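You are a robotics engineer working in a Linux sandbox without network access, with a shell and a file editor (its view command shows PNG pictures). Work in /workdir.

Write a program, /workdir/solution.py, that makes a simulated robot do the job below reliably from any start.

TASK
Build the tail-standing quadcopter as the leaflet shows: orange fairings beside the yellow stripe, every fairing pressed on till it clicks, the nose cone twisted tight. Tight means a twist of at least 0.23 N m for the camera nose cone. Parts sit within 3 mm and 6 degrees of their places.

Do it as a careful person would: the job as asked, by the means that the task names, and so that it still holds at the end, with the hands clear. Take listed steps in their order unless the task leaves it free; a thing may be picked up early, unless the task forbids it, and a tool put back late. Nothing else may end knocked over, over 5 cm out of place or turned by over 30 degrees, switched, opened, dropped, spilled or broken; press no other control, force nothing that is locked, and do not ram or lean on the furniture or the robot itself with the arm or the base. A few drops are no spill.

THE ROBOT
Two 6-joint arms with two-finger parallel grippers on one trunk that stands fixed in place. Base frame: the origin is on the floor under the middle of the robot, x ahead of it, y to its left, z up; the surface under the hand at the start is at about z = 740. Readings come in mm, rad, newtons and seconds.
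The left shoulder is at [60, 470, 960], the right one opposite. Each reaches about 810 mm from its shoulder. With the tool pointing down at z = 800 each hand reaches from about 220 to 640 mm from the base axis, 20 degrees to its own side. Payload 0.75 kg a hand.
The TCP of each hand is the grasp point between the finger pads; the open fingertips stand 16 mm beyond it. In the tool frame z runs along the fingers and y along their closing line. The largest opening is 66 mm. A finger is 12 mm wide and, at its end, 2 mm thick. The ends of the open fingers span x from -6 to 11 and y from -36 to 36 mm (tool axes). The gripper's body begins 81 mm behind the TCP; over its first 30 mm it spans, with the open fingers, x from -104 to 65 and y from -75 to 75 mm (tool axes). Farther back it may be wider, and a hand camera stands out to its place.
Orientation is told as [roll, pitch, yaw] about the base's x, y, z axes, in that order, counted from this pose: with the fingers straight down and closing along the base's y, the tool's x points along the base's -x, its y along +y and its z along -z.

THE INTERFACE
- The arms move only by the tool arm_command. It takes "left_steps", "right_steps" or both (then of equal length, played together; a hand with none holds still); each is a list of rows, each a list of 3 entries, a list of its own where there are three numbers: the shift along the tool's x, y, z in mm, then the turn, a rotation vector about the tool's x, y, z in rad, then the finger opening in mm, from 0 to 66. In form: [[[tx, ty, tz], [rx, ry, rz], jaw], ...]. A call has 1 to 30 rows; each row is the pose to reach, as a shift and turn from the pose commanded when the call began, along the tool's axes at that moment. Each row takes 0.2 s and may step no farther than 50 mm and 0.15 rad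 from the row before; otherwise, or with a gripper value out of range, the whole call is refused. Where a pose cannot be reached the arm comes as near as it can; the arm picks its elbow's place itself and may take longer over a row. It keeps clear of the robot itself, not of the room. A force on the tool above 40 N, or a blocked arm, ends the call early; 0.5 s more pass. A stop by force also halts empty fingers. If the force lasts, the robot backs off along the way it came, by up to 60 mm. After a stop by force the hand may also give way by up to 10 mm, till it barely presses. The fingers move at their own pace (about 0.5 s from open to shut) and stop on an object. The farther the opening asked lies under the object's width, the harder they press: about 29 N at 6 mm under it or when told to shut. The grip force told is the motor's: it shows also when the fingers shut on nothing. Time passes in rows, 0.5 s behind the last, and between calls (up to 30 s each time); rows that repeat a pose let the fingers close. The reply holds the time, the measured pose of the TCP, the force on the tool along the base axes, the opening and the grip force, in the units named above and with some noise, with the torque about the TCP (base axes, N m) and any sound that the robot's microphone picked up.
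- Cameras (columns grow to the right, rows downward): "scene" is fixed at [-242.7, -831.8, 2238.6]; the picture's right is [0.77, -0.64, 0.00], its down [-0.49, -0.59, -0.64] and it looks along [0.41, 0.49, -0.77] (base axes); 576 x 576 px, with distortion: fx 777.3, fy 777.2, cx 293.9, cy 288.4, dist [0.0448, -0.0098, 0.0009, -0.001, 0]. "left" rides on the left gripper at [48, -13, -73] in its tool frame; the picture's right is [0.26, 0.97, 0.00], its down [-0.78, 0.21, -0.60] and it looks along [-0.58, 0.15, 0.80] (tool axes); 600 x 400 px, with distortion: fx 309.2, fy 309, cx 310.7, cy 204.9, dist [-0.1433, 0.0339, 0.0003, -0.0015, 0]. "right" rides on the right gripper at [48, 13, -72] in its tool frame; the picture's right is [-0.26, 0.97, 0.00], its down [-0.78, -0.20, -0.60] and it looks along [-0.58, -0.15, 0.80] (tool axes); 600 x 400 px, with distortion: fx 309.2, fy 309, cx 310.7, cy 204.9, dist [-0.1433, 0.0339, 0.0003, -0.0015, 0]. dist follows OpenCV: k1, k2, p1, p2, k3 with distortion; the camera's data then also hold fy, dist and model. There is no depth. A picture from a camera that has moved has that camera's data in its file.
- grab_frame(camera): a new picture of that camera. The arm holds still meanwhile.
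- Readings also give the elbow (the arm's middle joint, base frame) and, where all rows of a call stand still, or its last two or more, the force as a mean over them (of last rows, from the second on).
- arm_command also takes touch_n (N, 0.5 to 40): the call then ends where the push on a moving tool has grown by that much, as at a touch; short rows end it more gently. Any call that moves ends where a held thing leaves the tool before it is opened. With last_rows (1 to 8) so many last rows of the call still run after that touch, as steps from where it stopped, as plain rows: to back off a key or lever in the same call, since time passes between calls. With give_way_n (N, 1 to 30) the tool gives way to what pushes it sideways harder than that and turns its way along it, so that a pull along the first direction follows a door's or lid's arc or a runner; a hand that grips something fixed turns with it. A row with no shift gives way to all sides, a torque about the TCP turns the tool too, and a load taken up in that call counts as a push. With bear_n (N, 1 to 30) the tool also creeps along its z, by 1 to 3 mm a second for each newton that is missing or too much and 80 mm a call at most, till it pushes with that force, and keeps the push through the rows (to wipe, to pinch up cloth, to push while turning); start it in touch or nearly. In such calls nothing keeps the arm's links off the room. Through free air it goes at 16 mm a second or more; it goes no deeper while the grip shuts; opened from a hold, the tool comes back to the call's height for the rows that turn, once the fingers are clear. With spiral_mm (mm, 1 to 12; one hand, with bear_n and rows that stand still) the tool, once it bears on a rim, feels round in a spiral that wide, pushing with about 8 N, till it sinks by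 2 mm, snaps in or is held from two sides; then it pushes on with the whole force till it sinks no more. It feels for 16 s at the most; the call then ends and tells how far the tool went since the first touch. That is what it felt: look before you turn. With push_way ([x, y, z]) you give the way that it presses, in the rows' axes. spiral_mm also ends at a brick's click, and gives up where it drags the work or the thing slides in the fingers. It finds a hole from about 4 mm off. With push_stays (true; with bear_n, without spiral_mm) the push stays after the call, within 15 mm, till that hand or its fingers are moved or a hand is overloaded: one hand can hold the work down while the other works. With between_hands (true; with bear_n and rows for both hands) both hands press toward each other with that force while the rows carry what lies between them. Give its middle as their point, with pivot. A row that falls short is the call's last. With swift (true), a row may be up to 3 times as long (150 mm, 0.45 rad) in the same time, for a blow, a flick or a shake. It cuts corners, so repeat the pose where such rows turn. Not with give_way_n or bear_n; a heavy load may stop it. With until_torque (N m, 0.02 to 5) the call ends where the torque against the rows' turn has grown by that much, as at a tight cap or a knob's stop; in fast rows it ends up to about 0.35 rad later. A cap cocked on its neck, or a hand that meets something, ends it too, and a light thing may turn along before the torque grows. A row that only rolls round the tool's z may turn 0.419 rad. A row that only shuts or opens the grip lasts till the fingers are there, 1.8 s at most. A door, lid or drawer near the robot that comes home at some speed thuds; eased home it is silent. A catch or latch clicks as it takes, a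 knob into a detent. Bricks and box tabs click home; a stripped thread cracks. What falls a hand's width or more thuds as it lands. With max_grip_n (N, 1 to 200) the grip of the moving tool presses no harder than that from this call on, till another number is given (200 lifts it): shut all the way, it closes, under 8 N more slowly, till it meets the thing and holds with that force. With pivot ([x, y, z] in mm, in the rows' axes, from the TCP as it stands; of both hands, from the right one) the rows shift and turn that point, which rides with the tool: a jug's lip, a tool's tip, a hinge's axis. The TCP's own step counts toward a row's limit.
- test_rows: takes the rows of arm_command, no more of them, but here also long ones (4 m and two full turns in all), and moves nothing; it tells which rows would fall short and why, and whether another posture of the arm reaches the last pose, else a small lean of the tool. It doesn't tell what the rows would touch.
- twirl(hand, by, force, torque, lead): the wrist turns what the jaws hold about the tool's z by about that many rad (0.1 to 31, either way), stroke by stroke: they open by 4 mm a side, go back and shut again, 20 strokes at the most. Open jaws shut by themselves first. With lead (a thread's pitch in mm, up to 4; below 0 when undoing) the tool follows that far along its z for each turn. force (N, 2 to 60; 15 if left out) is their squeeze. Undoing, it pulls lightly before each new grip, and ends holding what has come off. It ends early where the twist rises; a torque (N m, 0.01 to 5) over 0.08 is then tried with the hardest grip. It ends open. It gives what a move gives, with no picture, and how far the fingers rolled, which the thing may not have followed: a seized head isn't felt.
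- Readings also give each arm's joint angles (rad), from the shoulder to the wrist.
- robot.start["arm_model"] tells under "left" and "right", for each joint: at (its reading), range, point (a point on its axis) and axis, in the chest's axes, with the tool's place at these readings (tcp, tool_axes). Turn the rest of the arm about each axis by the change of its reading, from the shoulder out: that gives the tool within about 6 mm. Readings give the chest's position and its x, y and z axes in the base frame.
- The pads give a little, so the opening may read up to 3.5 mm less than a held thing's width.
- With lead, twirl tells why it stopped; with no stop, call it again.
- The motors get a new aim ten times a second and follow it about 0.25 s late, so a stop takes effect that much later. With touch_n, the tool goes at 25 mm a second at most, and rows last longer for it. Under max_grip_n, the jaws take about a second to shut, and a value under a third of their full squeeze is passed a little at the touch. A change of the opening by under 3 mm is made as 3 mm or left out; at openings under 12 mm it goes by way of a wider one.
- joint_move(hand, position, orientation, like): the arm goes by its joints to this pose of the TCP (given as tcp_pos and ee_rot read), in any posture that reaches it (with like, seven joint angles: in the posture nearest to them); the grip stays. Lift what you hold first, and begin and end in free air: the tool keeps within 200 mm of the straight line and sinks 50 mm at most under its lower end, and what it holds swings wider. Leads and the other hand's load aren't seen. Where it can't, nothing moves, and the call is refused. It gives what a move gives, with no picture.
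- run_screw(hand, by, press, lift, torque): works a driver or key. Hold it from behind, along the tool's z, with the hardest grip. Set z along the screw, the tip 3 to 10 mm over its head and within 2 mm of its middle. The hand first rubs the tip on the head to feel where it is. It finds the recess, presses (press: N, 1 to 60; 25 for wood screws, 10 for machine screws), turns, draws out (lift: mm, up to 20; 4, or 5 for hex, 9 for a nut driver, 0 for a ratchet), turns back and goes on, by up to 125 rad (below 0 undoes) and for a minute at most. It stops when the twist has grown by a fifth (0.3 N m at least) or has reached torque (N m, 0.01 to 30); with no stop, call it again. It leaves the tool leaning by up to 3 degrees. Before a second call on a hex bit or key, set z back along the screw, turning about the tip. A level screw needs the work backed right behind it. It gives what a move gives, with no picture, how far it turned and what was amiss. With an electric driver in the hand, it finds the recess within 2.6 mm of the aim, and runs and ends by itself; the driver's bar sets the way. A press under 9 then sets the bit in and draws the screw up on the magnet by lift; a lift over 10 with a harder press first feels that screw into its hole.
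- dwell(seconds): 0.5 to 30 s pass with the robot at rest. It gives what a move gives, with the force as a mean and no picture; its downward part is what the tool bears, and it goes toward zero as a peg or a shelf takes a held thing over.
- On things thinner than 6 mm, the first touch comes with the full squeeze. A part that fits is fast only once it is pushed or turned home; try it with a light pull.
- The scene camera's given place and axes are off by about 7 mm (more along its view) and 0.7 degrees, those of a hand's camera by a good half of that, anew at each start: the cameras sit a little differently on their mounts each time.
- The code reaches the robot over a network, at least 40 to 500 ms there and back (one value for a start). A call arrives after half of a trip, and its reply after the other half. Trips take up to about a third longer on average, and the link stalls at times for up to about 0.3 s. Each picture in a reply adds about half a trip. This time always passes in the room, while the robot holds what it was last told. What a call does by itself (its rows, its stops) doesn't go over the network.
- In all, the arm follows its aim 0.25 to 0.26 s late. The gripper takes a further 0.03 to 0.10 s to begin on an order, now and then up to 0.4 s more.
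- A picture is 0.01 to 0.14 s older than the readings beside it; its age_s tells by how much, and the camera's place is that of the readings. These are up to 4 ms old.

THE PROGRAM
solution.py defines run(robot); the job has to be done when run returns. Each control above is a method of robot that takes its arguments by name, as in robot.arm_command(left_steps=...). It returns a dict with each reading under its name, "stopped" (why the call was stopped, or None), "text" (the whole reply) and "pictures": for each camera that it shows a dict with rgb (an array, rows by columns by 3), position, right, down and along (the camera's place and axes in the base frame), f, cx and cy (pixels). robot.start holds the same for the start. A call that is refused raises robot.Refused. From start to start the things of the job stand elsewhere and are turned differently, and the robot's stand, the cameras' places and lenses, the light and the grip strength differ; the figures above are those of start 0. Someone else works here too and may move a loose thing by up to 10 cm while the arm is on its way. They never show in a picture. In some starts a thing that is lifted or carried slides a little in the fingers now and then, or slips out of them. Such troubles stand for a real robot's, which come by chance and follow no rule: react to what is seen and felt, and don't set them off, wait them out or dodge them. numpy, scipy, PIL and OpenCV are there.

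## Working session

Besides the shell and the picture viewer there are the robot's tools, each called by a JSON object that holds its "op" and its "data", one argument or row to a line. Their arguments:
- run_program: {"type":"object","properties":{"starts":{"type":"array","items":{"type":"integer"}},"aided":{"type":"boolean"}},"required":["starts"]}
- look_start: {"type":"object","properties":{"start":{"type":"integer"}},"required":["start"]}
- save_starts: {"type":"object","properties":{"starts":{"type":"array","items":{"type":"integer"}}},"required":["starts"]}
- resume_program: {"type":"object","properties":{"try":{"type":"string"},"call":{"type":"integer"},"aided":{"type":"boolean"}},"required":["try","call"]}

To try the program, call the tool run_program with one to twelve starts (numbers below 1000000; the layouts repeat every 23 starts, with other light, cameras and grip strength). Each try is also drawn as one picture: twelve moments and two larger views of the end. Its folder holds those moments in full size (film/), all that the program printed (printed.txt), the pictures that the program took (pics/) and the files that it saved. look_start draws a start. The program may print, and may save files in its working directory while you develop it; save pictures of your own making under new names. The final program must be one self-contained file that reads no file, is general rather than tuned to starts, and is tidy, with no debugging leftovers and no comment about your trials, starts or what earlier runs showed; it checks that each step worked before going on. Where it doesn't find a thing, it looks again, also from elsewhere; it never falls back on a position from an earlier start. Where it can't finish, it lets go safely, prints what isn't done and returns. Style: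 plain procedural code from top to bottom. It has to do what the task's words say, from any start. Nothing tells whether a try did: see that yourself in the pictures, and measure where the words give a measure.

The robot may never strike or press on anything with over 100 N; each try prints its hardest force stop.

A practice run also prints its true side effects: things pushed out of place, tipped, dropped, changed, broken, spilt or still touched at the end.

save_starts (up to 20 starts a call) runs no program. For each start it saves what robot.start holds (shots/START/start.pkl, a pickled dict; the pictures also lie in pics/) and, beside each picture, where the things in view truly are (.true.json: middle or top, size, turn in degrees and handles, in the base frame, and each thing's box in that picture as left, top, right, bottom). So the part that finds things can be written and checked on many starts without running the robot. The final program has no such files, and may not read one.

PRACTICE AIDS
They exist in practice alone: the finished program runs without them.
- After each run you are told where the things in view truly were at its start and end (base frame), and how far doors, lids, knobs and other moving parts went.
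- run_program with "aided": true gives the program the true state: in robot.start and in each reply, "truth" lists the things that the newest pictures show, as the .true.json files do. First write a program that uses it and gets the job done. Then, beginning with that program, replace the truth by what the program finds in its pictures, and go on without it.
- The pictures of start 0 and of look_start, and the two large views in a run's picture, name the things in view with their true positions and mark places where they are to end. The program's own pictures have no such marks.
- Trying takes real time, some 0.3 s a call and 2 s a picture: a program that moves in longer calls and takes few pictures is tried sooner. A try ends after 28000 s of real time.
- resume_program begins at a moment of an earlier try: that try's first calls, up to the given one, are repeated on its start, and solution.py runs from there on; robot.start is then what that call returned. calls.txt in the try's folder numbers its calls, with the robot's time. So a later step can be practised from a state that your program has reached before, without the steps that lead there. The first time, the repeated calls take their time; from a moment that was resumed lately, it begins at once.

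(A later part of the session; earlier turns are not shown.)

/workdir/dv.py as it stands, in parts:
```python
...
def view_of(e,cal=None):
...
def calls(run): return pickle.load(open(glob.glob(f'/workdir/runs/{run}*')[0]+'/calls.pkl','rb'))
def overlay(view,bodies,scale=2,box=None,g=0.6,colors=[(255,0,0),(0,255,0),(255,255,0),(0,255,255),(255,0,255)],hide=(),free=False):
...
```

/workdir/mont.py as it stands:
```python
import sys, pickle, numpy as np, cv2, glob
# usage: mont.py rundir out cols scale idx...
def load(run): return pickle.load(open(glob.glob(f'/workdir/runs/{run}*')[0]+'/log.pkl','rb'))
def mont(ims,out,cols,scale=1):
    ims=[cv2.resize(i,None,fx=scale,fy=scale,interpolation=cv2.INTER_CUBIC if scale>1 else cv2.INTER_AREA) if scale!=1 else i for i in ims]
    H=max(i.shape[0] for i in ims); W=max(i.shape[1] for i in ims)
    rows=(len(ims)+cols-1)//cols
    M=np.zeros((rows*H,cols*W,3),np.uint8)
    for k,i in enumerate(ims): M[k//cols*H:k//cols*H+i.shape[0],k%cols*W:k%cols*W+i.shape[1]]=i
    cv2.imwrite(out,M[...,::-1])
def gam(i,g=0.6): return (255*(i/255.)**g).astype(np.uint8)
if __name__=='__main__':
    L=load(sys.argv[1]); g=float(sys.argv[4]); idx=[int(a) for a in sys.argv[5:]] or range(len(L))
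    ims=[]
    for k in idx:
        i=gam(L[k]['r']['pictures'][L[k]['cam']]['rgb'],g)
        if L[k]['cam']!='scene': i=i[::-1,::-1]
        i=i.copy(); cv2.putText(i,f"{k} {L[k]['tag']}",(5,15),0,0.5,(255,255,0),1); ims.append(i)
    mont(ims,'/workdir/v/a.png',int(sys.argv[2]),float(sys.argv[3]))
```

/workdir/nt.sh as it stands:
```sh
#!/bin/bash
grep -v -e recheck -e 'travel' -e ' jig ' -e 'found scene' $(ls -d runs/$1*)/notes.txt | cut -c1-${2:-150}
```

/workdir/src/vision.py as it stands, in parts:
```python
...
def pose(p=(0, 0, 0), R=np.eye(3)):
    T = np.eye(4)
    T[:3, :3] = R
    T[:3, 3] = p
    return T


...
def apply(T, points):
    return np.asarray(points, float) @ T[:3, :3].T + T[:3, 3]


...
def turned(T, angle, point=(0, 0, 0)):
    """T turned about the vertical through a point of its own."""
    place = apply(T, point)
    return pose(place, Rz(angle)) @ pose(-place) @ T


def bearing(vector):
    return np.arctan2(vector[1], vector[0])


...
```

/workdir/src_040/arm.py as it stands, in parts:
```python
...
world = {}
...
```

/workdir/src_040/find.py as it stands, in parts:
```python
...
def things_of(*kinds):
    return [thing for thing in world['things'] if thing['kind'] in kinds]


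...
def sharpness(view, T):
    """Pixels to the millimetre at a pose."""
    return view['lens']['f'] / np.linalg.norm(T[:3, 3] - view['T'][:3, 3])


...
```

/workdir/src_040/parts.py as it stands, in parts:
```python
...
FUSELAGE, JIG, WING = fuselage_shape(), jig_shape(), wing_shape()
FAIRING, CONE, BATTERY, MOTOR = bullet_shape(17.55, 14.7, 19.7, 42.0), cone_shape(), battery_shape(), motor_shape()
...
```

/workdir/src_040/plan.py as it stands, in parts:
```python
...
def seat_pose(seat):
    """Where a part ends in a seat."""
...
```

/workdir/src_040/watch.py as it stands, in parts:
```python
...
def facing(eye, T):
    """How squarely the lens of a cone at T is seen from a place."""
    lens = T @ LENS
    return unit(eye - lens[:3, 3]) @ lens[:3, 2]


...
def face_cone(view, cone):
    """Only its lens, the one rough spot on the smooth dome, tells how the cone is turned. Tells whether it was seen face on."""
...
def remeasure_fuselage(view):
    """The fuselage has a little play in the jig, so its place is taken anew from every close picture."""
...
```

```bash
cd /workdir; ls -d runs/040*; ./nt.sh 040_start151 170 | tail -48
```

```text
runs/040_start138
runs/040_start139
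runs/040_start140
runs/040_start141
runs/040_start142
runs/040_start145
runs/040_start148
runs/040_start150
runs/040_start151
runs/040_start153
runs/040_start155
runs/040_start159
555 held cone [-0.4 0.3 1.3 0.00 -0.00 -0.02] 0.64 107.36
557 held cone [-0.18 0.19 -0.10 0.00 0.00 -0.00] 0.65 108.94
557 fuselage [-0.3 0.03 -0.03] 0.62 107.81
565 hover 6 [-0.16 -0.17 0.6]
567 held cone [-0.02 0.02 -0.01 0.00 -0.00 -0.00] 0.60 99.77
567 fuselage [-0.4 -0.8 0.5] 0.66 112.85
567 probe (nose,0) 0 [0.09 -0.06 2.4] [3.2 1.9 6.2]
567 release (nose,0) [0.06 0.09 2.4]
571 seated cone (nose,0) [-0.06 0.21 2.3 0.03] 0.62 0.88 0.80
571 lens True 92.21 0.75
573 seated cone (nose,0) [0.3 0.7 1.3 0.03] 0.67 0.89 0.78
573 lens True 92.11 0.90
573 fitted (nose,0) True True [0.3 0.8 1.2 -0.00 0.00 0.04]
574 CP 0 open 1190.20
576 seated cone (nose,0) [0.6 0.8 0.9 0.06] 0.76 0.94 0.77
578 seated cone (nose,0) [-0.07 -0.05 2.3 0.00] 0.71 0.95 0.79
582 hover 3 [-0.4 0.3 0.17]
584 twist -4.22 0.11 
585 twist -9.01 0.10 
586 twist -13.59 0.10 
587 twist -17.98 0.06 
588 twist -22.68 0.11 
589 twist -27.21 0.12 
590 twist -32.17 0.09 
591 twist -36.52 0.12 
592 twist -40.92 0.13 
593 twist -45.78 0.09 
594 twist -50.42 0.14 
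595 twist -54.59 0.12 
596 twist -59.29 0.16 
600 seated cone (nose,0) [0.5 0.9 0.7 -1.0] 0.59 0.72 0.77
600 stroke right 0.16 31.24 132.13
602 seated cone (nose,0) [0.3 1.3 0.14 -1.1] 0.68 0.93 0.75
604 seated cone (nose,0) [0.21 0.5 0.7 -1.1] 0.68 0.99 0.76
607 hover 2 [0.3 0.22 0.7]
609 twist -4.34 0.10 
610 twist -8.87 0.17 
611 twist -13.47 0.12 
612 twist -18.34 -0.01 
613 twist -22.58 0.13 
614 twist -27.01 0.21 
615 twist -31.83 0.25 
616 twist -36.32 0.28 
617 twist -41.13 0.28 
618 twist -45.19 0.37 
619 twist -48.58 1.35 
623 seated cone (nose,0) [0.7 1.4 -1.2 -1.9] 0.60 0.88 0.71
623 stroke right 1.35 -16.08 130.31
```

```bash
cd /workdir && for r in runs/040_start1{48,59,53,38,40,42} runs/036_* runs/034_*; do [ -f $r/notes.txt ] || continue; echo "== $r"; grep -E " (lens|stroke|release \(nose|fitted \(nose)" $r/notes.txt | tail -5 | cut -c1-90 | tr '\n' '|'; echo; grep " twist " $r/notes.txt | awk '{printf "%d:%s ", -$3, $4}'; echo; done; ls runs/040_start139 runs/040_start151
```

```text
== runs/040_start148
635 release (nose,0) [0.00 -0.4 3.0]|639 lens True 92.28 0.99|639 fitted (nose,0) True True [0.3 -0.08 2.5 -0.00 -0.00 0.04]|664 stroke right 0.17 32.67 132.11|686 stroke right 0.81 0.68 131.67|
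4:0.17 9:0.12 13:0.12 18:0.12 22:0.12 27:0.10 31:0.11 36:0.15 40:0.16 45:0.15 49:0.15 54:0.17 59:0.16 4:0.21 9:0.21 13:0.21 17:0.29 22:0.29 27:0.33 31:0.34 35:0.81 
== runs/040_start159
604 lens True 90.48 0.76|606 lens True 89.07 0.92|606 fitted (nose,0) True True [0.4 0.8 2.0 0.00 -0.00 -0.02]|633 stroke left 0.21 30.79 131.91|653 stroke left 0.73 -1.94 131.14|
4:0.17 9:0.21 13:0.16 18:0.13 22:0.13 27:0.11 31:0.13 36:0.09 41:0.10 46:0.13 50:0.16 54:0.13 59:0.17 4:0.15 9:0.25 13:0.24 18:0.29 22:0.33 27:0.32 31:0.65 33:0.73 
== runs/040_start153
766 lens False 90.46 -0.35|769 lens True 93.05 0.92|769 fitted (nose,0) True True [0.5 0.11 1.7 -0.00 -0.00 0.04]|795 stroke right 0.17 34.33 131.93|815 stroke right 0.96 -2.46 131.58|
4:0.13 9:-0.02 13:0.14 18:0.17 23:0.11 27:0.10 31:0.12 36:0.15 41:0.12 45:0.12 50:0.13 55:0.17 59:0.17 4:0.14 8:0.16 13:0.24 18:0.24 22:0.26 26:0.34 31:0.96 
== runs/040_start138
578 lens True 90.37 0.61|580 lens True 91.96 0.90|580 fitted (nose,0) True True [0.22 0.04 2.0 0.00 -0.00 0.04]|607 stroke left 0.17 29.69 131.84|631 stroke right 0.96 -0.54 131.93|
4:0.17 9:0.09 13:0.09 18:0.09 22:0.10 27:0.11 31:0.06 36:0.09 41:0.11 45:0.13 50:0.12 54:0.09 59:0.09 4:0.22 9:0.21 13:0.22 18:0.24 22:0.30 27:0.30 31:0.31 36:0.68 37:0.96 
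== runs/040_start140
571 release (nose,0) [-0.09 -0.10 2.6]|575 lens True 90.07 0.81|575 fitted (nose,0) True True [0.21 1.0 1.9 -0.00 0.00 -0.01]|602 stroke left 0.18 28.56 132.03|620 stroke left 0.86 -1.13 131.22|
4:0.18 9:0.14 13:0.13 18:0.10 23:0.14 27:0.11 32:0.13 36:0.11 41:0.16 45:0.16 50:0.14 54:0.16 59:0.14 4:0.23 9:0.26 13:0.26 17:0.29 22:0.36 26:0.32 31:0.86 
== runs/040_start142
582 release (nose,0) [0.06 -0.02 2.6]|586 lens True 89.99 0.94|586 fitted (nose,0) True True [0.5 0.5 2.6 -0.00 0.00 -0.02]|615 stroke left 0.14 34.59 131.99|637 stroke right 1.05 -2.27 131.37|
4:0.14 9:0.12 13:0.14 17:0.14 22:0.11 27:0.13 31:0.14 36:0.10 40:0.09 45:0.12 50:0.12 54:0.14 59:0.11 4:0.22 9:0.21 13:0.22 18:0.23 22:0.33 27:0.38 31:1.05 
== runs/036_start101
876 lens True 89.39|876 fitted (nose,0) True True [0.06 -0.05 2.4 -0.00 0.00 -0.02]|904 stroke right 0.19 33.63 132.65|926 stroke left 0.72 -0.77 130.93|938 stroke left 0.97 -1.04 130.87|
4:0.12 8:0.15 13:0.13 17:0.17 22:0.13 27:0.10 31:0.09 36:0.11 40:0.13 45:0.14 50:0.14 54:0.15 59:0.19 4:0.19 9:0.22 13:0.20 17:0.28 22:0.33 27:0.33 31:0.69 33:0.72 3:0.97 
== runs/036_start102


== runs/036_start104
667 release (nose,0) [-0.3 -0.20 2.9]|671 lens True 89.02|671 fitted (nose,0) True True [-0.06 -0.3 2.6 -0.00 -0.00 -0.03]|699 stroke right 0.18 33.56 132.22|718 stroke right 0.84 -2.18 131.24|
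4:0.17 9:0.17 13:0.14 17:0.13 22:0.17 27:0.18 31:0.09 36:0.10 40:0.14 45:0.08 50:0.12 54:0.15 59:0.16 4:0.22 8:0.19 13:-0.03 18:0.24 22:0.31 27:0.33 31:0.84 
== runs/036_start105


== runs/036_start106
639 release (nose,0) [0.08 0.11 3.0]|643 lens True 91.03|643 fitted (nose,0) True True [0.9 0.7 2.3 -0.00 -0.00 0.01]|671 stroke left 0.19 36.00 131.94|692 stroke left 0.75 0.23 131.02|
4:0.19 8:0.19 13:0.18 18:0.18 22:0.13 27:0.16 32:0.13 36:0.16 41:0.13 45:0.13 50:0.15 54:0.12 59:0.15 4:0.20 9:0.10 13:0.29 18:0.28 22:0.31 27:0.38 31:0.75 
== runs/036_start107
733 release (nose,0) [0.01 0.05 2.5]|737 lens True 90.84|737 fitted (nose,0) True True [-0.22 0.4 2.0 0.00 0.00 0.01]|765 stroke left 0.15 29.32 132.11|792 stroke left 0.87 -11.44 131.09|
4:0.11 8:0.14 13:0.12 18:0.10 22:0.09 27:0.08 32:0.08 36:0.11 40:0.12 45:0.13 50:0.15 55:0.13 59:0.08 4:0.12 8:0.17 13:0.19 18:0.29 22:0.29 27:0.31 31:0.34 35:0.71 37:0.70 40:0.55 43:0.40 45:0.45 47:0.62 49:0.87 
== runs/036_start108
610 lens True 90.08|610 fitted (nose,0) True True [0.5 -0.24 2.6 0.00 -0.00 0.00]|637 stroke right 0.16 29.55 132.19|658 stroke left 0.72 -1.27 131.02|671 stroke left 1.18 -0.61 131.59|
4:0.16 9:0.16 13:0.13 18:0.16 22:0.10 27:0.13 31:0.09 36:0.12 41:0.11 45:0.12 50:0.09 54:0.14 59:0.14 4:0.03 9:0.25 13:0.25 18:0.29 22:0.32 27:0.35 31:0.72 3:1.18 
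== runs/036_start109
710 lens False 165.77|712 lens True 91.40|712 fitted (nose,0) True True [-0.4 0.7 2.2 -0.00 0.00 -0.01]|738 stroke right 0.21 29.23 131.79|758 stroke right 0.96 -3.47 131.17|
4:0.16 8:0.21 13:0.12 17:0.15 22:0.14 27:0.13 31:0.07 36:0.08 41:0.07 45:0.13 50:0.12 54:0.12 59:0.14 4:0.18 9:0.21 13:0.23 18:0.30 22:0.30 27:0.34 31:0.68 33:0.96 
== runs/036_start110
568 release (nose,0) [0.3 0.16 2.6]|572 lens True 92.43|572 fitted (nose,0) True True [0.11 0.16 2.8 0.00 0.00 0.05]|599 stroke left 0.21 30.37 132.19|618 stroke left 0.86 -0.18 131.33|
4:0.17 9:0.16 13:0.13 18:0.13 23:0.12 27:0.13 31:0.15 36:0.12 41:0.13 45:0.15 50:0.18 54:0.21 59:0.18 4:0.02 8:0.20 13:0.23 18:0.25 22:0.32 27:0.35 31:0.36 35:0.86 
== runs/036_start113


== runs/036_start118
589 lens False 162.91|591 lens True 90.57|591 fitted (nose,0) True True [-0.3 0.12 2.5 -0.00 -0.00 -0.00]|617 stroke right 0.18 28.22 132.37|636 stroke right 0.84 -3.41 130.96|
4:0.14 9:0.16 13:0.11 18:0.16 22:0.12 27:0.09 32:0.08 36:0.10 41:0.10 45:0.12 50:0.10 55:0.10 59:0.18 4:0.16 9:0.20 13:0.26 17:0.29 22:0.30 27:0.37 31:0.41 35:0.84 
== runs/034_start70
602 release (nose,0) [-0.02 -0.4 3.1]|606 lens True 90.21|606 fitted (nose,0) True True [-0.4 -0.4 2.5 -0.00 -0.00 0.01]|631 stroke right 0.15 34.92 132.44|651 stroke right 0.75 -1.84 131.12|
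4:0.14 9:0.12 13:0.12 18:0.05 22:0.05 27:0.09 31:0.15 36:0.11 41:0.11 45:0.12 50:0.13 54:0.15 59:0.15 4:0.15 9:0.20 13:0.22 17:0.28 22:0.29 27:0.35 31:0.75 
== runs/034_start71
564 release (nose,0) [-0.09 -0.5 3.0]|568 lens True 88.80|568 fitted (nose,0) True True [0.07 -0.09 2.0 -0.00 -0.00 -0.03]|597 stroke left 0.21 31.24 131.59|617 stroke right 0.76 -3.42 130.54|
4:0.17 9:0.17 13:0.21 18:0.12 22:0.13 27:0.13 32:0.07 36:0.11 40:0.13 45:0.08 50:0.13 54:0.19 59:0.18 4:0.19 8:0.19 13:0.25 17:0.31 22:0.27 27:0.31 32:0.31 35:0.76 
== runs/034_start72
536 release (nose,0) [0.3 0.3 2.9]|540 lens True 90.64|540 fitted (nose,0) True True [0.23 0.4 3.0 0.00 0.00 0.02]|566 stroke right 0.16 30.03 131.92|587 stroke right 0.84 -2.00 131.30|
4:0.12 9:-0.03 13:0.15 18:0.10 22:0.11 27:0.09 31:0.10 36:0.10 41:0.11 45:0.16 50:0.10 55:0.07 59:0.11 4:0.16 8:0.19 13:0.24 17:0.23 22:0.33 27:0.33 31:0.32 35:0.84 
== runs/034_start81
648 release (nose,0) [-0.03 0.10 2.7]|652 lens True 91.89|652 fitted (nose,0) True True [0.09 -0.05 2.5 0.00 0.00 0.02]|680 stroke left 0.19 32.14 132.09|703 stroke right 0.92 -2.31 131.23|
4:0.19 9:0.16 13:0.17 18:0.13 22:0.08 27:0.12 32:0.13 36:0.10 41:0.15 45:0.15 50:0.15 55:0.14 59:0.17 4:0.23 8:0.21 13:0.24 18:0.24 22:0.29 27:0.30 31:0.29 35:0.92 
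== runs/034_start84


== runs/034_start85
534 lens True 24.21|536 lens True 23.91|

== runs/034_start86


== runs/034_start90
579 release (nose,0) [0.01 -0.11 3.0]|583 lens True 91.74|583 fitted (nose,0) True True [0.03 0.23 2.2 -0.00 0.00 0.02]|612 stroke left 0.19 28.28 132.01|633 stroke left 0.86 0.69 130.94|
4:0.19 9:0.18 13:0.17 18:0.17 22:0.10 27:0.11 31:0.13 36:0.14 41:0.14 45:0.14 50:0.09 54:0.14 59:0.15 4:0.11 8:0.23 13:0.25 18:0.30 23:0.37 27:0.32 31:0.86 
runs/040_start139:
cp_114.pkl
cp_143.pkl
cp_178.pkl
cp_197.pkl
cp_233.pkl
cp_265.pkl
cp_304.pkl
cp_329.pkl
cp_55.pkl
cp_76.pkl
pics
printed.txt
solution.py

runs/040_start151:
calls.pkl
calls.txt
cp_107.pkl
cp_134.pkl
cp_166.pkl
cp_185.pkl
cp_215.pkl
cp_239.pkl
cp_264.pkl
cp_288.pkl
cp_311.pkl
cp_340.pkl
cp_360.pkl
cp_390.pkl
cp_444.pkl
cp_478.pkl
cp_506.pkl
cp_52.pkl
cp_546.pkl
cp_574.pkl
cp_71.pkl
cp_77.pkl
film
film.png
log.pkl
notes.txt
pics
printed.txt
solution.py
```

```bash
cd /workdir
cat runs/040_start139/printed.txt; ls runs/040_start139/pics | tail -3; ls -la --time-style=full-iso runs/040_start1{39,41,45,50,55}/cp_* | awk '{print $7,$9}' | sort | tail -8; df -h /workdir | tail -1; du -sh runs
cat > q23.py <<'EOF'
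from dv import *
import pickle
for run in sys.argv[1:]:
    C=pickle.load(open('runs/%s/calls.pkl'%run,'rb')); N={int(l.split()[0]):l.split()[2] for l in open('runs/%s/notes.txt'%run) if l.split()[1]=='twist'}
    S=[l.split() for l in open('runs/%s/notes.txt'%run) if l.split()[1]=='stroke']
    print(run)
    for c in C:
        if c['n'] in N or c['n']+1 in N or c['n']+2 in N:
            h=next(s[2] for s in S if int(s[0])>c['n']); r=c['r']
            print(c['n'],h[0],N.get(c['n'],'')[:4].rjust(5),'z %.1f'%r[h+'_tcp_pos'][2],'F',r[h+'_wrist_force'],'M',r[h+'_moment'],r[h+'_gripper_width'],r['text'].partition('heard')[2][:30])
EOF
python3 q23.py 040_start151 036_start107
```

```text
378_right.png
384_right.json
384_right.png
05:58:47.414616233 runs/040_start155/cp_276.pkl
05:58:59.466298464 runs/040_start145/cp_283.pkl
05:59:05.846165414 runs/040_start141/cp_267.pkl
05:59:09.922140741 runs/040_start139/cp_304.pkl
05:59:34.376062464 runs/040_start150/cp_276.pkl
05:59:40.702823496 runs/040_start155/cp_305.pkl
05:59:59.998912996 runs/040_start139/cp_329.pkl
06:00:01.352492536 runs/040_start141/cp_292.pkl
/dev/vda        252G   12G   70G  15% /
11G	runs
040_start151
582 r       z 910.6 F [0.7, 2.2, 4.2] M [-0.13, 0.09, -0.01] 66.0 
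583 r       z 910.3 F [-6.9, -4.4, 1.7] M [0.08, -0.14, -0.14] 54.8 
584 r  -4.2 z 910.3 F [15.5, 12.7, -1.1] M [-0.07, 0.13, 0.11] 54.8 
585 r  -9.0 z 910.1 F [14.4, 12.3, -1.3] M [-0.12, 0.12, 0.1] 54.8 
586 r  -13. z 910.0 F [13.5, 11.3, -0.4] M [-0.16, 0.18, 0.1] 54.8 
587 r  -17. z 909.5 F [14.1, 12.4, -0.5] M [-0.23, 0.13, 0.06] 54.8 
588 r  -22. z 908.6 F [8.0, 8.1, 2.7] M [-0.14, 0.22, 0.11] 54.8 
589 r  -27. z 908.1 F [-7.1, -7.4, 0.8] M [-0.07, -0.06, 0.12] 54.8 
590 r  -32. z 907.3 F [-4.8, -5.1, 1.2] M [-0.01, 0.16, 0.09] 54.8 
591 r  -36. z 906.9 F [-6.1, -7.0, 1.8] M [-0.01, 0.07, 0.12] 54.8 
592 r  -40. z 906.4 F [-11.2, -13.4, -0.9] M [0.05, -0.18, 0.13] 54.8 
593 r  -45. z 905.1 F [-5.8, -6.8, 1.1] M [-0.17, 0.24, 0.09] 54.8 
594 r  -50. z 904.6 F [-11.0, -13.7, -0.1] M [0.15, -0.12, 0.14] 54.8 
595 r  -54. z 904.1 F [-11.6, -14.5, 0.0] M [0.03, -0.07, 0.12] 54.8 
596 r  -59. z 903.4 F [-11.5, -14.8, -0.5] M [0.03, 0.01, 0.16] 54.8 
607 r       z 909.6 F [-1.2, 0.0, 2.9] M [-0.07, 0.05, -0.06] 65.7 
608 r       z 909.2 F [5.1, 4.2, 5.7] M [-0.35, 0.19, 0.16] 53.8 
609 r  -4.3 z 909.1 F [10.6, 8.2, -2.0] M [-0.06, 0.06, 0.1] 53.8 
610 r  -8.8 z 908.6 F [14.9, 12.2, -1.4] M [-0.21, 0.06, 0.17] 53.8 
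611 r  -13. z 908.4 F [11.9, 8.9, -1.5] M [-0.15, 0.29, 0.12] 53.8 
612 r  -18. z 907.8 F [14.4, 12.4, -2.0] M [-0.12, 0.21, -0.01] 53.8 
613 r  -22. z 907.4 F [12.0, 11.6, -1.6] M [-0.22, 0.08, 0.13] 53.8 
614 r  -27. z 906.6 F [-13.9, -14.0, -0.1] M [0.09, -0.05, 0.21] 53.8 
615 r  -31. z 906.1 F [-13.2, -14.6, -0.1] M [0.17, -0.07, 0.25] 53.8 
616 r  -36. z 905.4 F [-12.6, -14.1, -0.6] M [0.23, -0.1, 0.28] 53.8 
617 r  -41. z 904.7 F [0.6, 0.3, 4.1] M [-0.35, 0.42, 0.28] 53.8 
618 r  -45. z 903.9 F [-11.8, -15.1, -0.6] M [0.21, -0.12, 0.37] 53.8 
619 r  -48. z 903.1 F [-10.7, -15.3, 0.2] M [0.33, -0.01, 1.35] 54.1 
036_start107
747 l       z 903.6 F [-1.4, 1.1, 3.7] M [0.02, 0.12, -0.03] 65.7 
748 l       z 903.5 F [-8.9, 10.8, 0.6] M [-0.24, -0.03, -0.15] 54.7 
749 l  -4.5 z 903.0 F [13.6, -16.8, -2.2] M [0.06, 0.04, 0.11] 54.7 
750 l  -8.9 z 902.9 F [13.8, -18.0, -2.1] M [0.08, 0.03, 0.14] 54.7 
751 l  -13. z 903.0 F [13.6, -16.3, -2.0] M [0.06, 0.04, 0.12] 54.7 
752 l  -18. z 902.9 F [14.1, -16.4, -1.4] M [0.16, 0.05, 0.1] 54.7 
753 l  -22. z 902.6 F [12.0, -15.6, -1.4] M [0.08, 0.02, 0.09] 54.7 
754 l  -27. z 902.5 F [10.8, -11.4, 3.5] M [0.25, 0.07, 0.08] 54.7 
755 l  -32. z 902.4 F [-7.9, 7.4, 2.2] M [0.23, -0.02, 0.08] 54.7 
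756 l  -36. z 902.3 F [-12.6, 12.1, -0.7] M [0.02, -0.21, 0.11] 54.7 
757 l  -40. z 902.3 F [-13.8, 11.5, -0.4] M [0.0, -0.25, 0.12] 54.7 
758 l  -45. z 902.2 F [-13.6, 11.4, -0.2] M [0.04, -0.09, 0.13] 54.7 
759 l  -50. z 902.4 F [-14.2, 11.7, -0.6] M [-0.03, -0.24, 0.15] 54.7 
760 l  -55. z 902.3 F [-16.4, 12.0, -0.5] M [0.02, -0.24, 0.13] 54.7 
761 l  -59. z 902.3 F [-16.6, 12.6, -0.5] M [0.05, -0.1, 0.08] 54.7 
773 l       z 903.1 F [-1.3, 1.3, 2.9] M [0.05, 0.11, -0.07] 65.7 
774 l       z 902.6 F [-9.8, 12.3, 1.2] M [-0.18, -0.02, -0.09] 54.7 
775 l  -4.6 z 902.3 F [13.8, -17.6, -1.2] M [0.12, 0.0, 0.12] 54.7 
776 l  -8.9 z 902.1 F [13.6, -16.9, -2.0] M [0.12, 0.0, 0.17] 54.7 
777 l  -13. z 901.9 F [15.0, -17.9, -1.2] M [0.16, 0.02, 0.19] 54.7 
778 l  -18. z 901.7 F [13.5, -15.4, -2.0] M [0.21, -0.03, 0.29] 54.7 
779 l  -22. z 901.8 F [13.8, -16.4, -1.4] M [0.2, -0.13, 0.29] 54.7 
780 l  -27. z 901.7 F [14.7, -16.6, -2.1] M [0.2, -0.12, 0.31] 54.7 
781 l  -31. z 901.6 F [2.8, -3.8, -2.5] M [0.12, -0.23, 0.34] 54.7 
782 l  -35. z 902.0 F [-14.0, 11.4, 0.3] M [0.07, -0.19, 0.71] 54.7 
783 l  -37. z 902.0 F [-11.7, 8.8, 0.3] M [0.0, -0.13, 0.7] 54.7 
784 l  -40. z 902.0 F [-5.2, 4.0, 0.2] M [0.27, 0.08, 0.55] 54.7 
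785 l  -43. z 901.9 F [-11.8, 9.7, 1.5] M [0.19, 0.03, 0.4] 54.7 
786 l  -45. z 901.8 F [-16.9, 14.0, 1.3] M [0.05, -0.1, 0.45] 54.3 
787 l  -47. z 902.0 F [-17.2, 14.0, 0.6] M [0.03, -0.17, 0.62] 54.0 
788 l  -49. z 902.0 F [-15.9, 13.8, -0.2] M [0.06, -0.25, 0.87] 54.0 
```

```bash
cd /workdir && ls runs/036_start107 runs/036_start107/film | head -60 | tr '\n' ' '; cat runs/036_start107/printed.txt; python3 -c "
from PIL import Image
print(Image.open('runs/036_start107/film.png').size)"; cat cr.py ov.py dv.py
```

```text
runs/036_start107: calls.pkl calls.txt cp_135.pkl cp_156.pkl cp_185.pkl cp_212.pkl cp_233.pkl cp_265.pkl cp_284.pkl cp_291.pkl cp_299.pkl cp_306.pkl cp_325.pkl cp_344.pkl cp_365.pkl cp_384.pkl cp_414.pkl cp_445.pkl cp_476.pkl cp_499.pkl cp_525.pkl cp_53.pkl cp_545.pkl cp_552.pkl cp_556.pkl cp_589.pkl cp_619.pkl cp_650.pkl cp_680.pkl cp_709.pkl cp_713.pkl cp_738.pkl film film.png log.pkl notes.txt pics printed.txt solution.py  runs/036_start107/film: 00_0s.png 01_47s.png 02_110s.png 03_169s.png 04_252s.png 05_394s.png 06_548s.png 07_822s.png 08_963s.png 09_1135s.png 10_1402s.png 11_1603s.png undone []
real 5606 {'joint_move': 1, 'arm_command': 1905, 'grab_frame': 321, 'dwell': 53}
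(1280, 1000)
# cr.py cols size mm RUN/call[:kind] ... crops around the thing of that kind nearest the tool (state after the picture)
from dv import *
cols,size,mm=map(int,sys.argv[1:4]); ims=[]; LL={}; run=None
for a in sys.argv[4:]:
    a,_,kind=a.partition(':'); r,_,n=a.rpartition('/'); run=r or run
    if run not in LL: LL={run:load(run)}
    e=min(LL[run],key=lambda e:abs(e['n']-int(n))); v=view_of(e); c=e['cam']
    if 'after' in e: world.update(copy.deepcopy(e['after'])[0])
    tip=apply(tool_pose(c),[0,0,40]) if c in HANDS else world['jig'][:3,3]
    ts=[apply(t['T'],middle_of(KINDS[t['kind']]['shape'])) for t in world['things'] if t['kind']==kind or not kind]
    ts=[p for p in ts if in_picture(v,pixels_of(v,p[None]))[0]] or [tip]
    p=min(ts,key=lambda p:np.linalg.norm(p-tip)); w=min(mm*sharpness(v,pose(p)),399)
    im=cv2.resize(overlay(v,bodies_but(),3,(p,w,w),0.55),(size,size),interpolation=cv2.INTER_AREA); cv2.putText(im,'%s/%d'%(run[9:],e['n']),(2,12),0,0.45,(255,255,0)); ims.append(im)
mont(ims,'v/a.png',cols)
# ov.py RUN cols scale w h call... : pictures taken at these calls with the model laid over (state after the next note)
from dv import *
L=load(sys.argv[1]); cols,scale,w,h=int(sys.argv[2]),float(sys.argv[3]),int(sys.argv[4]),int(sys.argv[5])
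ims=[]
for a in sys.argv[6:]:
    raw=a.endswith('r'); n=int(a.rstrip('r'))
    k=min(range(len(L)),key=lambda i:abs(L[i]['n']-n)); e=L[k]; v=view_of(e)
    if 'after' in e:
        w_,a_=copy.deepcopy(e['after']); world.update(w_)
    c=e['cam']
    B=[(FUSELAGE,world['fuselage'])] if 'fuselage' in world else []
    if 'after' not in e:
        for hnd in HANDS:
            if arms[hnd]['held']: arms[hnd]['held']['T']=tool_pose(hnd)@arms[hnd]['held']['grip']
    B+=bodies_but()[1:]
    box=None if w==0 or c=='scene' else (apply(tool_pose(c),[0,0,25]),w,h)
    im=overlay(v,[] if raw else B,scale,box).copy(); cv2.putText(im,f"{e['n']} {c}",(5,15),0,0.5,(255,255,0),1); ims.append(im)
mont(ims,'v/a.png',cols)
# offline access to the program's modules
import os,sys,glob
os.chdir('/workdir')
for f in ['head','vision','parts','arm','calib']+[x for x in ['hand','find','plan','watch','task'] if os.path.exists(f'src/{x}.py')]+['dbg']: exec(compile(open(f'/workdir/src/{f}.py').read(),f+'.py','exec'))
from mont import load, mont, gam
def use(e):
    w,a=copy.deepcopy(e['snap']); world.clear(); world.update(w); world.setdefault('sightings',[]); arms.update(a); world['reply']=e['state']
def view_of(e,cal=None):
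    use(e)
    if cal:
        for h in HANDS: arms[h]['errors']=cal[1][1][h]['errors']
        world['jig']=cal[1][0]['jig']
    c=e['cam']; v=make_view(e['r']['pictures'][c]); v['camera']=c
    if c in HANDS:
        v['q']=arms[c]['q'].copy(); v['T']=tool_pose(c)@camera_mount(c)
        if 'finger_free' in globals(): v['free']=finger_free(c,v)
    return v
def cp(path): return pickle.load(open(glob.glob('/workdir/runs/'+path)[0],'rb'))
def calls(run): return pickle.load(open(glob.glob(f'/workdir/runs/{run}*')[0]+'/calls.pkl','rb'))
def overlay(view,bodies,scale=2,box=None,g=0.6,colors=[(255,0,0),(0,255,0),(255,255,0),(0,255,255),(255,0,255)],hide=(),free=False):
    im=gam(view['rgb'].astype(np.uint8),g)
    if free: im=np.where(view['free'][...,None],im,(im*np.array([1,0.8,0.5])).astype(np.uint8))
    im=cv2.resize(im,None,fx=scale,fy=scale,interpolation=cv2.INTER_CUBIC)
    for i,(s,T) in enumerate(bodies):
        _,_,uv,n=visible_edges(view,s,T,list(bodies)+list(hide))
        for u in uv:
            p=((u+0.5)*scale-0.5).round().astype(int); cv2.circle(im,(int(p[0]),int(p[1])),1 if scale>=3 else 0,colors[i%len(colors)],-1)
    if box is not None:
        c,w,h=box; c=pixels_of(view,np.array(c,float)) if len(c)==3 else c
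        x0=int(np.clip(c[0]-w/2,0,view['rgb'].shape[1]-w)*scale); y0=int(np.clip(c[1]-h/2,0,view['rgb'].shape[0]-h)*scale); im=im[y0:y0+int(h*scale),x0:x0+int(w*scale)]
    if view.get('camera')!='scene': im=im[::-1,::-1]
    return np.ascontiguousarray(im)
def rectify(v,T,ur,vr,s=4,g=0.5,grid=10):
    # plane = T's x (columns) and y (rows)
    U,V=np.meshgrid(np.arange(ur[0],ur[1],1/s),np.arange(vr[0],vr[1],1/s)); P=np.stack([U,V,0*U],-1)
    im=gam(np.clip(sample(v['rgb'],pixels_of(v,apply(T,P))),0,255).astype(np.uint8),g)
    for u in range(int(np.ceil(ur[0]/grid)*grid),int(ur[1]),grid):
        for w in range(int(np.ceil(vr[0]/grid)*grid),int(vr[1]),grid): cv2.circle(im,(int((u-ur[0])*s),int((w-vr[0])*s)),2 if u==0 or w==0 else 1,(255,0,0),-1)
        if u%(2*grid)==0: cv2.putText(im,str(u),(int((u-ur[0])*s)-10,12),0,0.4,(0,0,255),1)
    for w in range(int(np.ceil(vr[0]/grid/2)*grid*2),int(vr[1]),2*grid): cv2.putText(im,str(w),(2,int((w-vr[0])*s)+4),0,0.4,(0,0,255),1)
    return im
def plot(panels,cols,out='v/a.png',W=420,H=330):
    ims=[]
    for title,series in panels:
        im=np.full((H,W,3),255,np.uint8); X=np.concatenate([s[0] for s in series]); Y=np.concatenate([s[1] for s in series])
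        x0,x1,y0,y1=X.min(),X.max(),Y.min(),Y.max(); f=lambda x,y:(int(30+(x-x0)/(x1-x0+1e-9)*(W-40)),int(H-20-(y-y0)/(y1-y0+1e-9)*(H-40)))
        cv2.line(im,f(x0,0),f(x1,0),(200,200,200)); cv2.line(im,f(0,y0),f(0,y1),(200,200,200))
        for s,c in zip(series,[(220,0,0),(0,150,0),(0,0,230),(0,0,0),(230,140,0),(160,0,160)]*3):
            for x,y in zip(s[0],s[1]): cv2.circle(im,f(x,y),2,c,-1)
            if len(s)>2: cv2.polylines(im,[np.array([f(x,y) for x,y in zip(s[0],s[1])])],False,c)
        cv2.putText(im,f'{title} x[{x0:.1f},{x1:.1f}] y[{y0:.1f},{y1:.1f}]',(5,14),0,0.45,(0,0,0),1); ims.append(im)
    mont(ims,out,cols)
```

```bash
cd /workdir && python3 -c "
from PIL import Image
a=Image.open('runs/036_start107/film.png').crop((0,520,1280,1000)); b=Image.open('runs/040_start151/film.png').crop((0,520,1280,1000))
im=Image.new('RGB',(1280,960)); im.paste(a,(0,0)); im.paste(b,(0,480)); im.save('v/a.png')"
```

```text
(no output)
```

View /workdir/v/a.png

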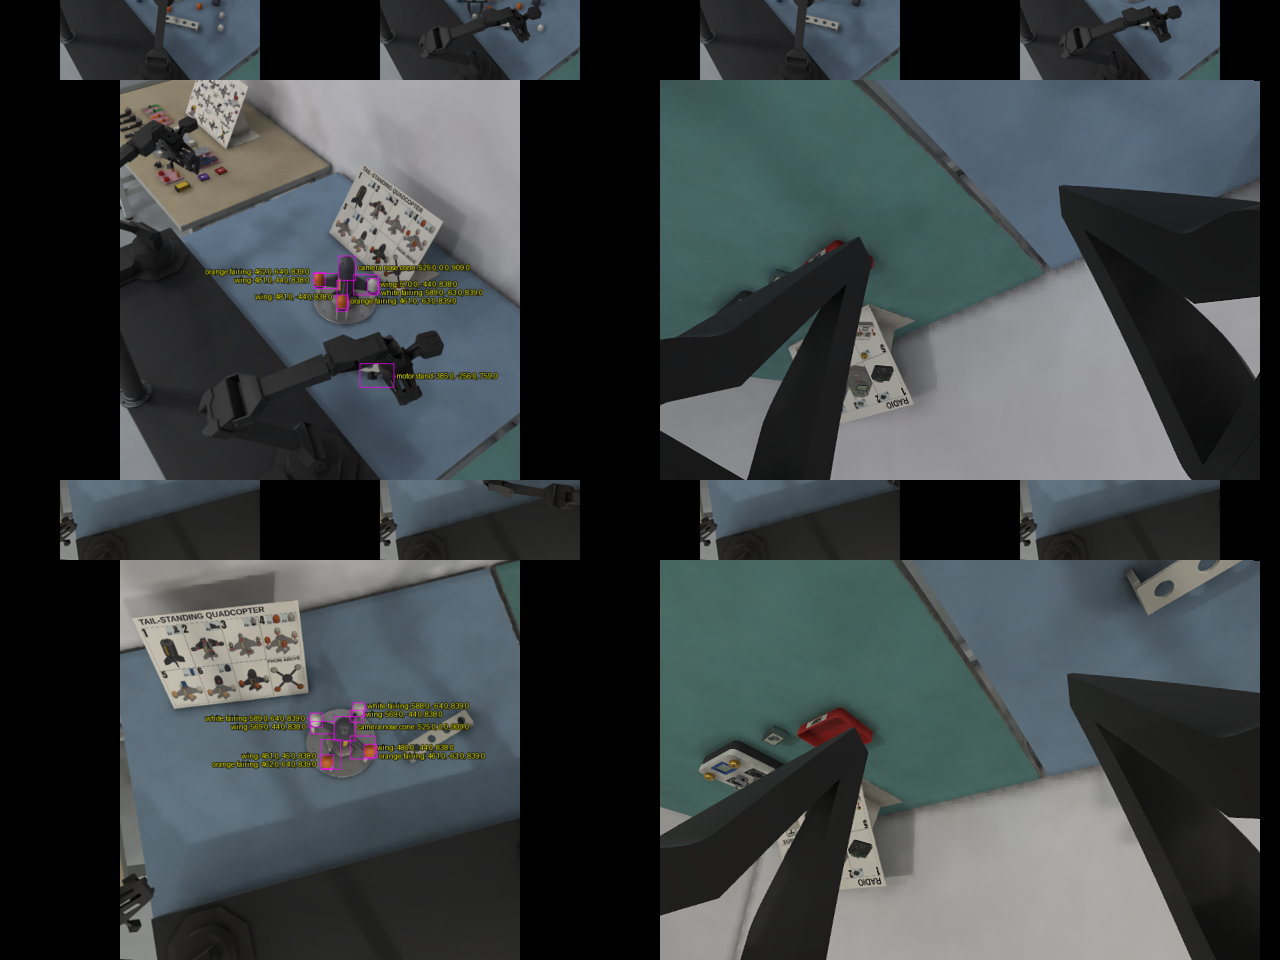

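```bash
cd /workdir && cat > q24.py <<'EOF'
from dv import *
ims=[]
for run in sys.argv[1:]:
    L=load(run)
    for e in L[-4:]:
        v=view_of(e); world.update(copy.deepcopy(e['after'])[0] if 'after' in e else {})
        cone=things_of('cone')[0]
        if 'after' not in e: cone['T']=turned(seat_pose(('nose',0)),-np.pi/2)
        a=np.degrees(bearing(cone['T'][:3,0])); ok=face_cone(v,cone); b=np.degrees(bearing(cone['T'][:3,0]))
        remeasure_fuselage(v)
        print(run,e['n'],e['cam'],'%.1f'%a,ok,'%.1f'%b,'facing %.2f'%facing(v['T'][:3,3],cone['T']),'fus %.1f'%np.degrees(bearing(world['fuselage'][:3,0])),'jig %.1f'%np.degrees(bearing(world['jig'][:3,0])))
        p=apply(cone['T'],[0,0,25]); w=min(110*sharpness(v,pose(p)),399)
        ims.append(cv2.resize(overlay(v,[(CONE,cone['T']),(FUSELAGE,world['fuselage'])],3,(p,w,w),0.5),(300,300),interpolation=cv2.INTER_AREA))
mont(ims,'v/a.png',4)
EOF
python3 q24.py 036_start107 040_start151
```

```text
036_start107 765 left 29.4 False 18.7 facing 0.08 fus -1.1 jig 0.1
036_start107 767 left 30.4 False 30.3 facing 0.74 fus 0.1 jig 0.1
036_start107 769 left 29.5 False 29.5 facing 0.77 fus -0.0 jig 0.1
036_start107 792 left -11.4 False -0.9 facing 0.51 fus -0.9 jig 0.1
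040_start151 600 right 31.2 True 31.8 facing 0.83 fus -0.7 jig -0.5
040_start151 602 right 28.8 False 29.0 facing 0.78 fus 0.8 jig -0.5
040_start151 604 right 29.8 True 28.7 facing 0.81 fus 0.4 jig -0.5
040_start151 623 right -16.1 True -16.1 facing 0.83 fus -1.2 jig -0.5
```

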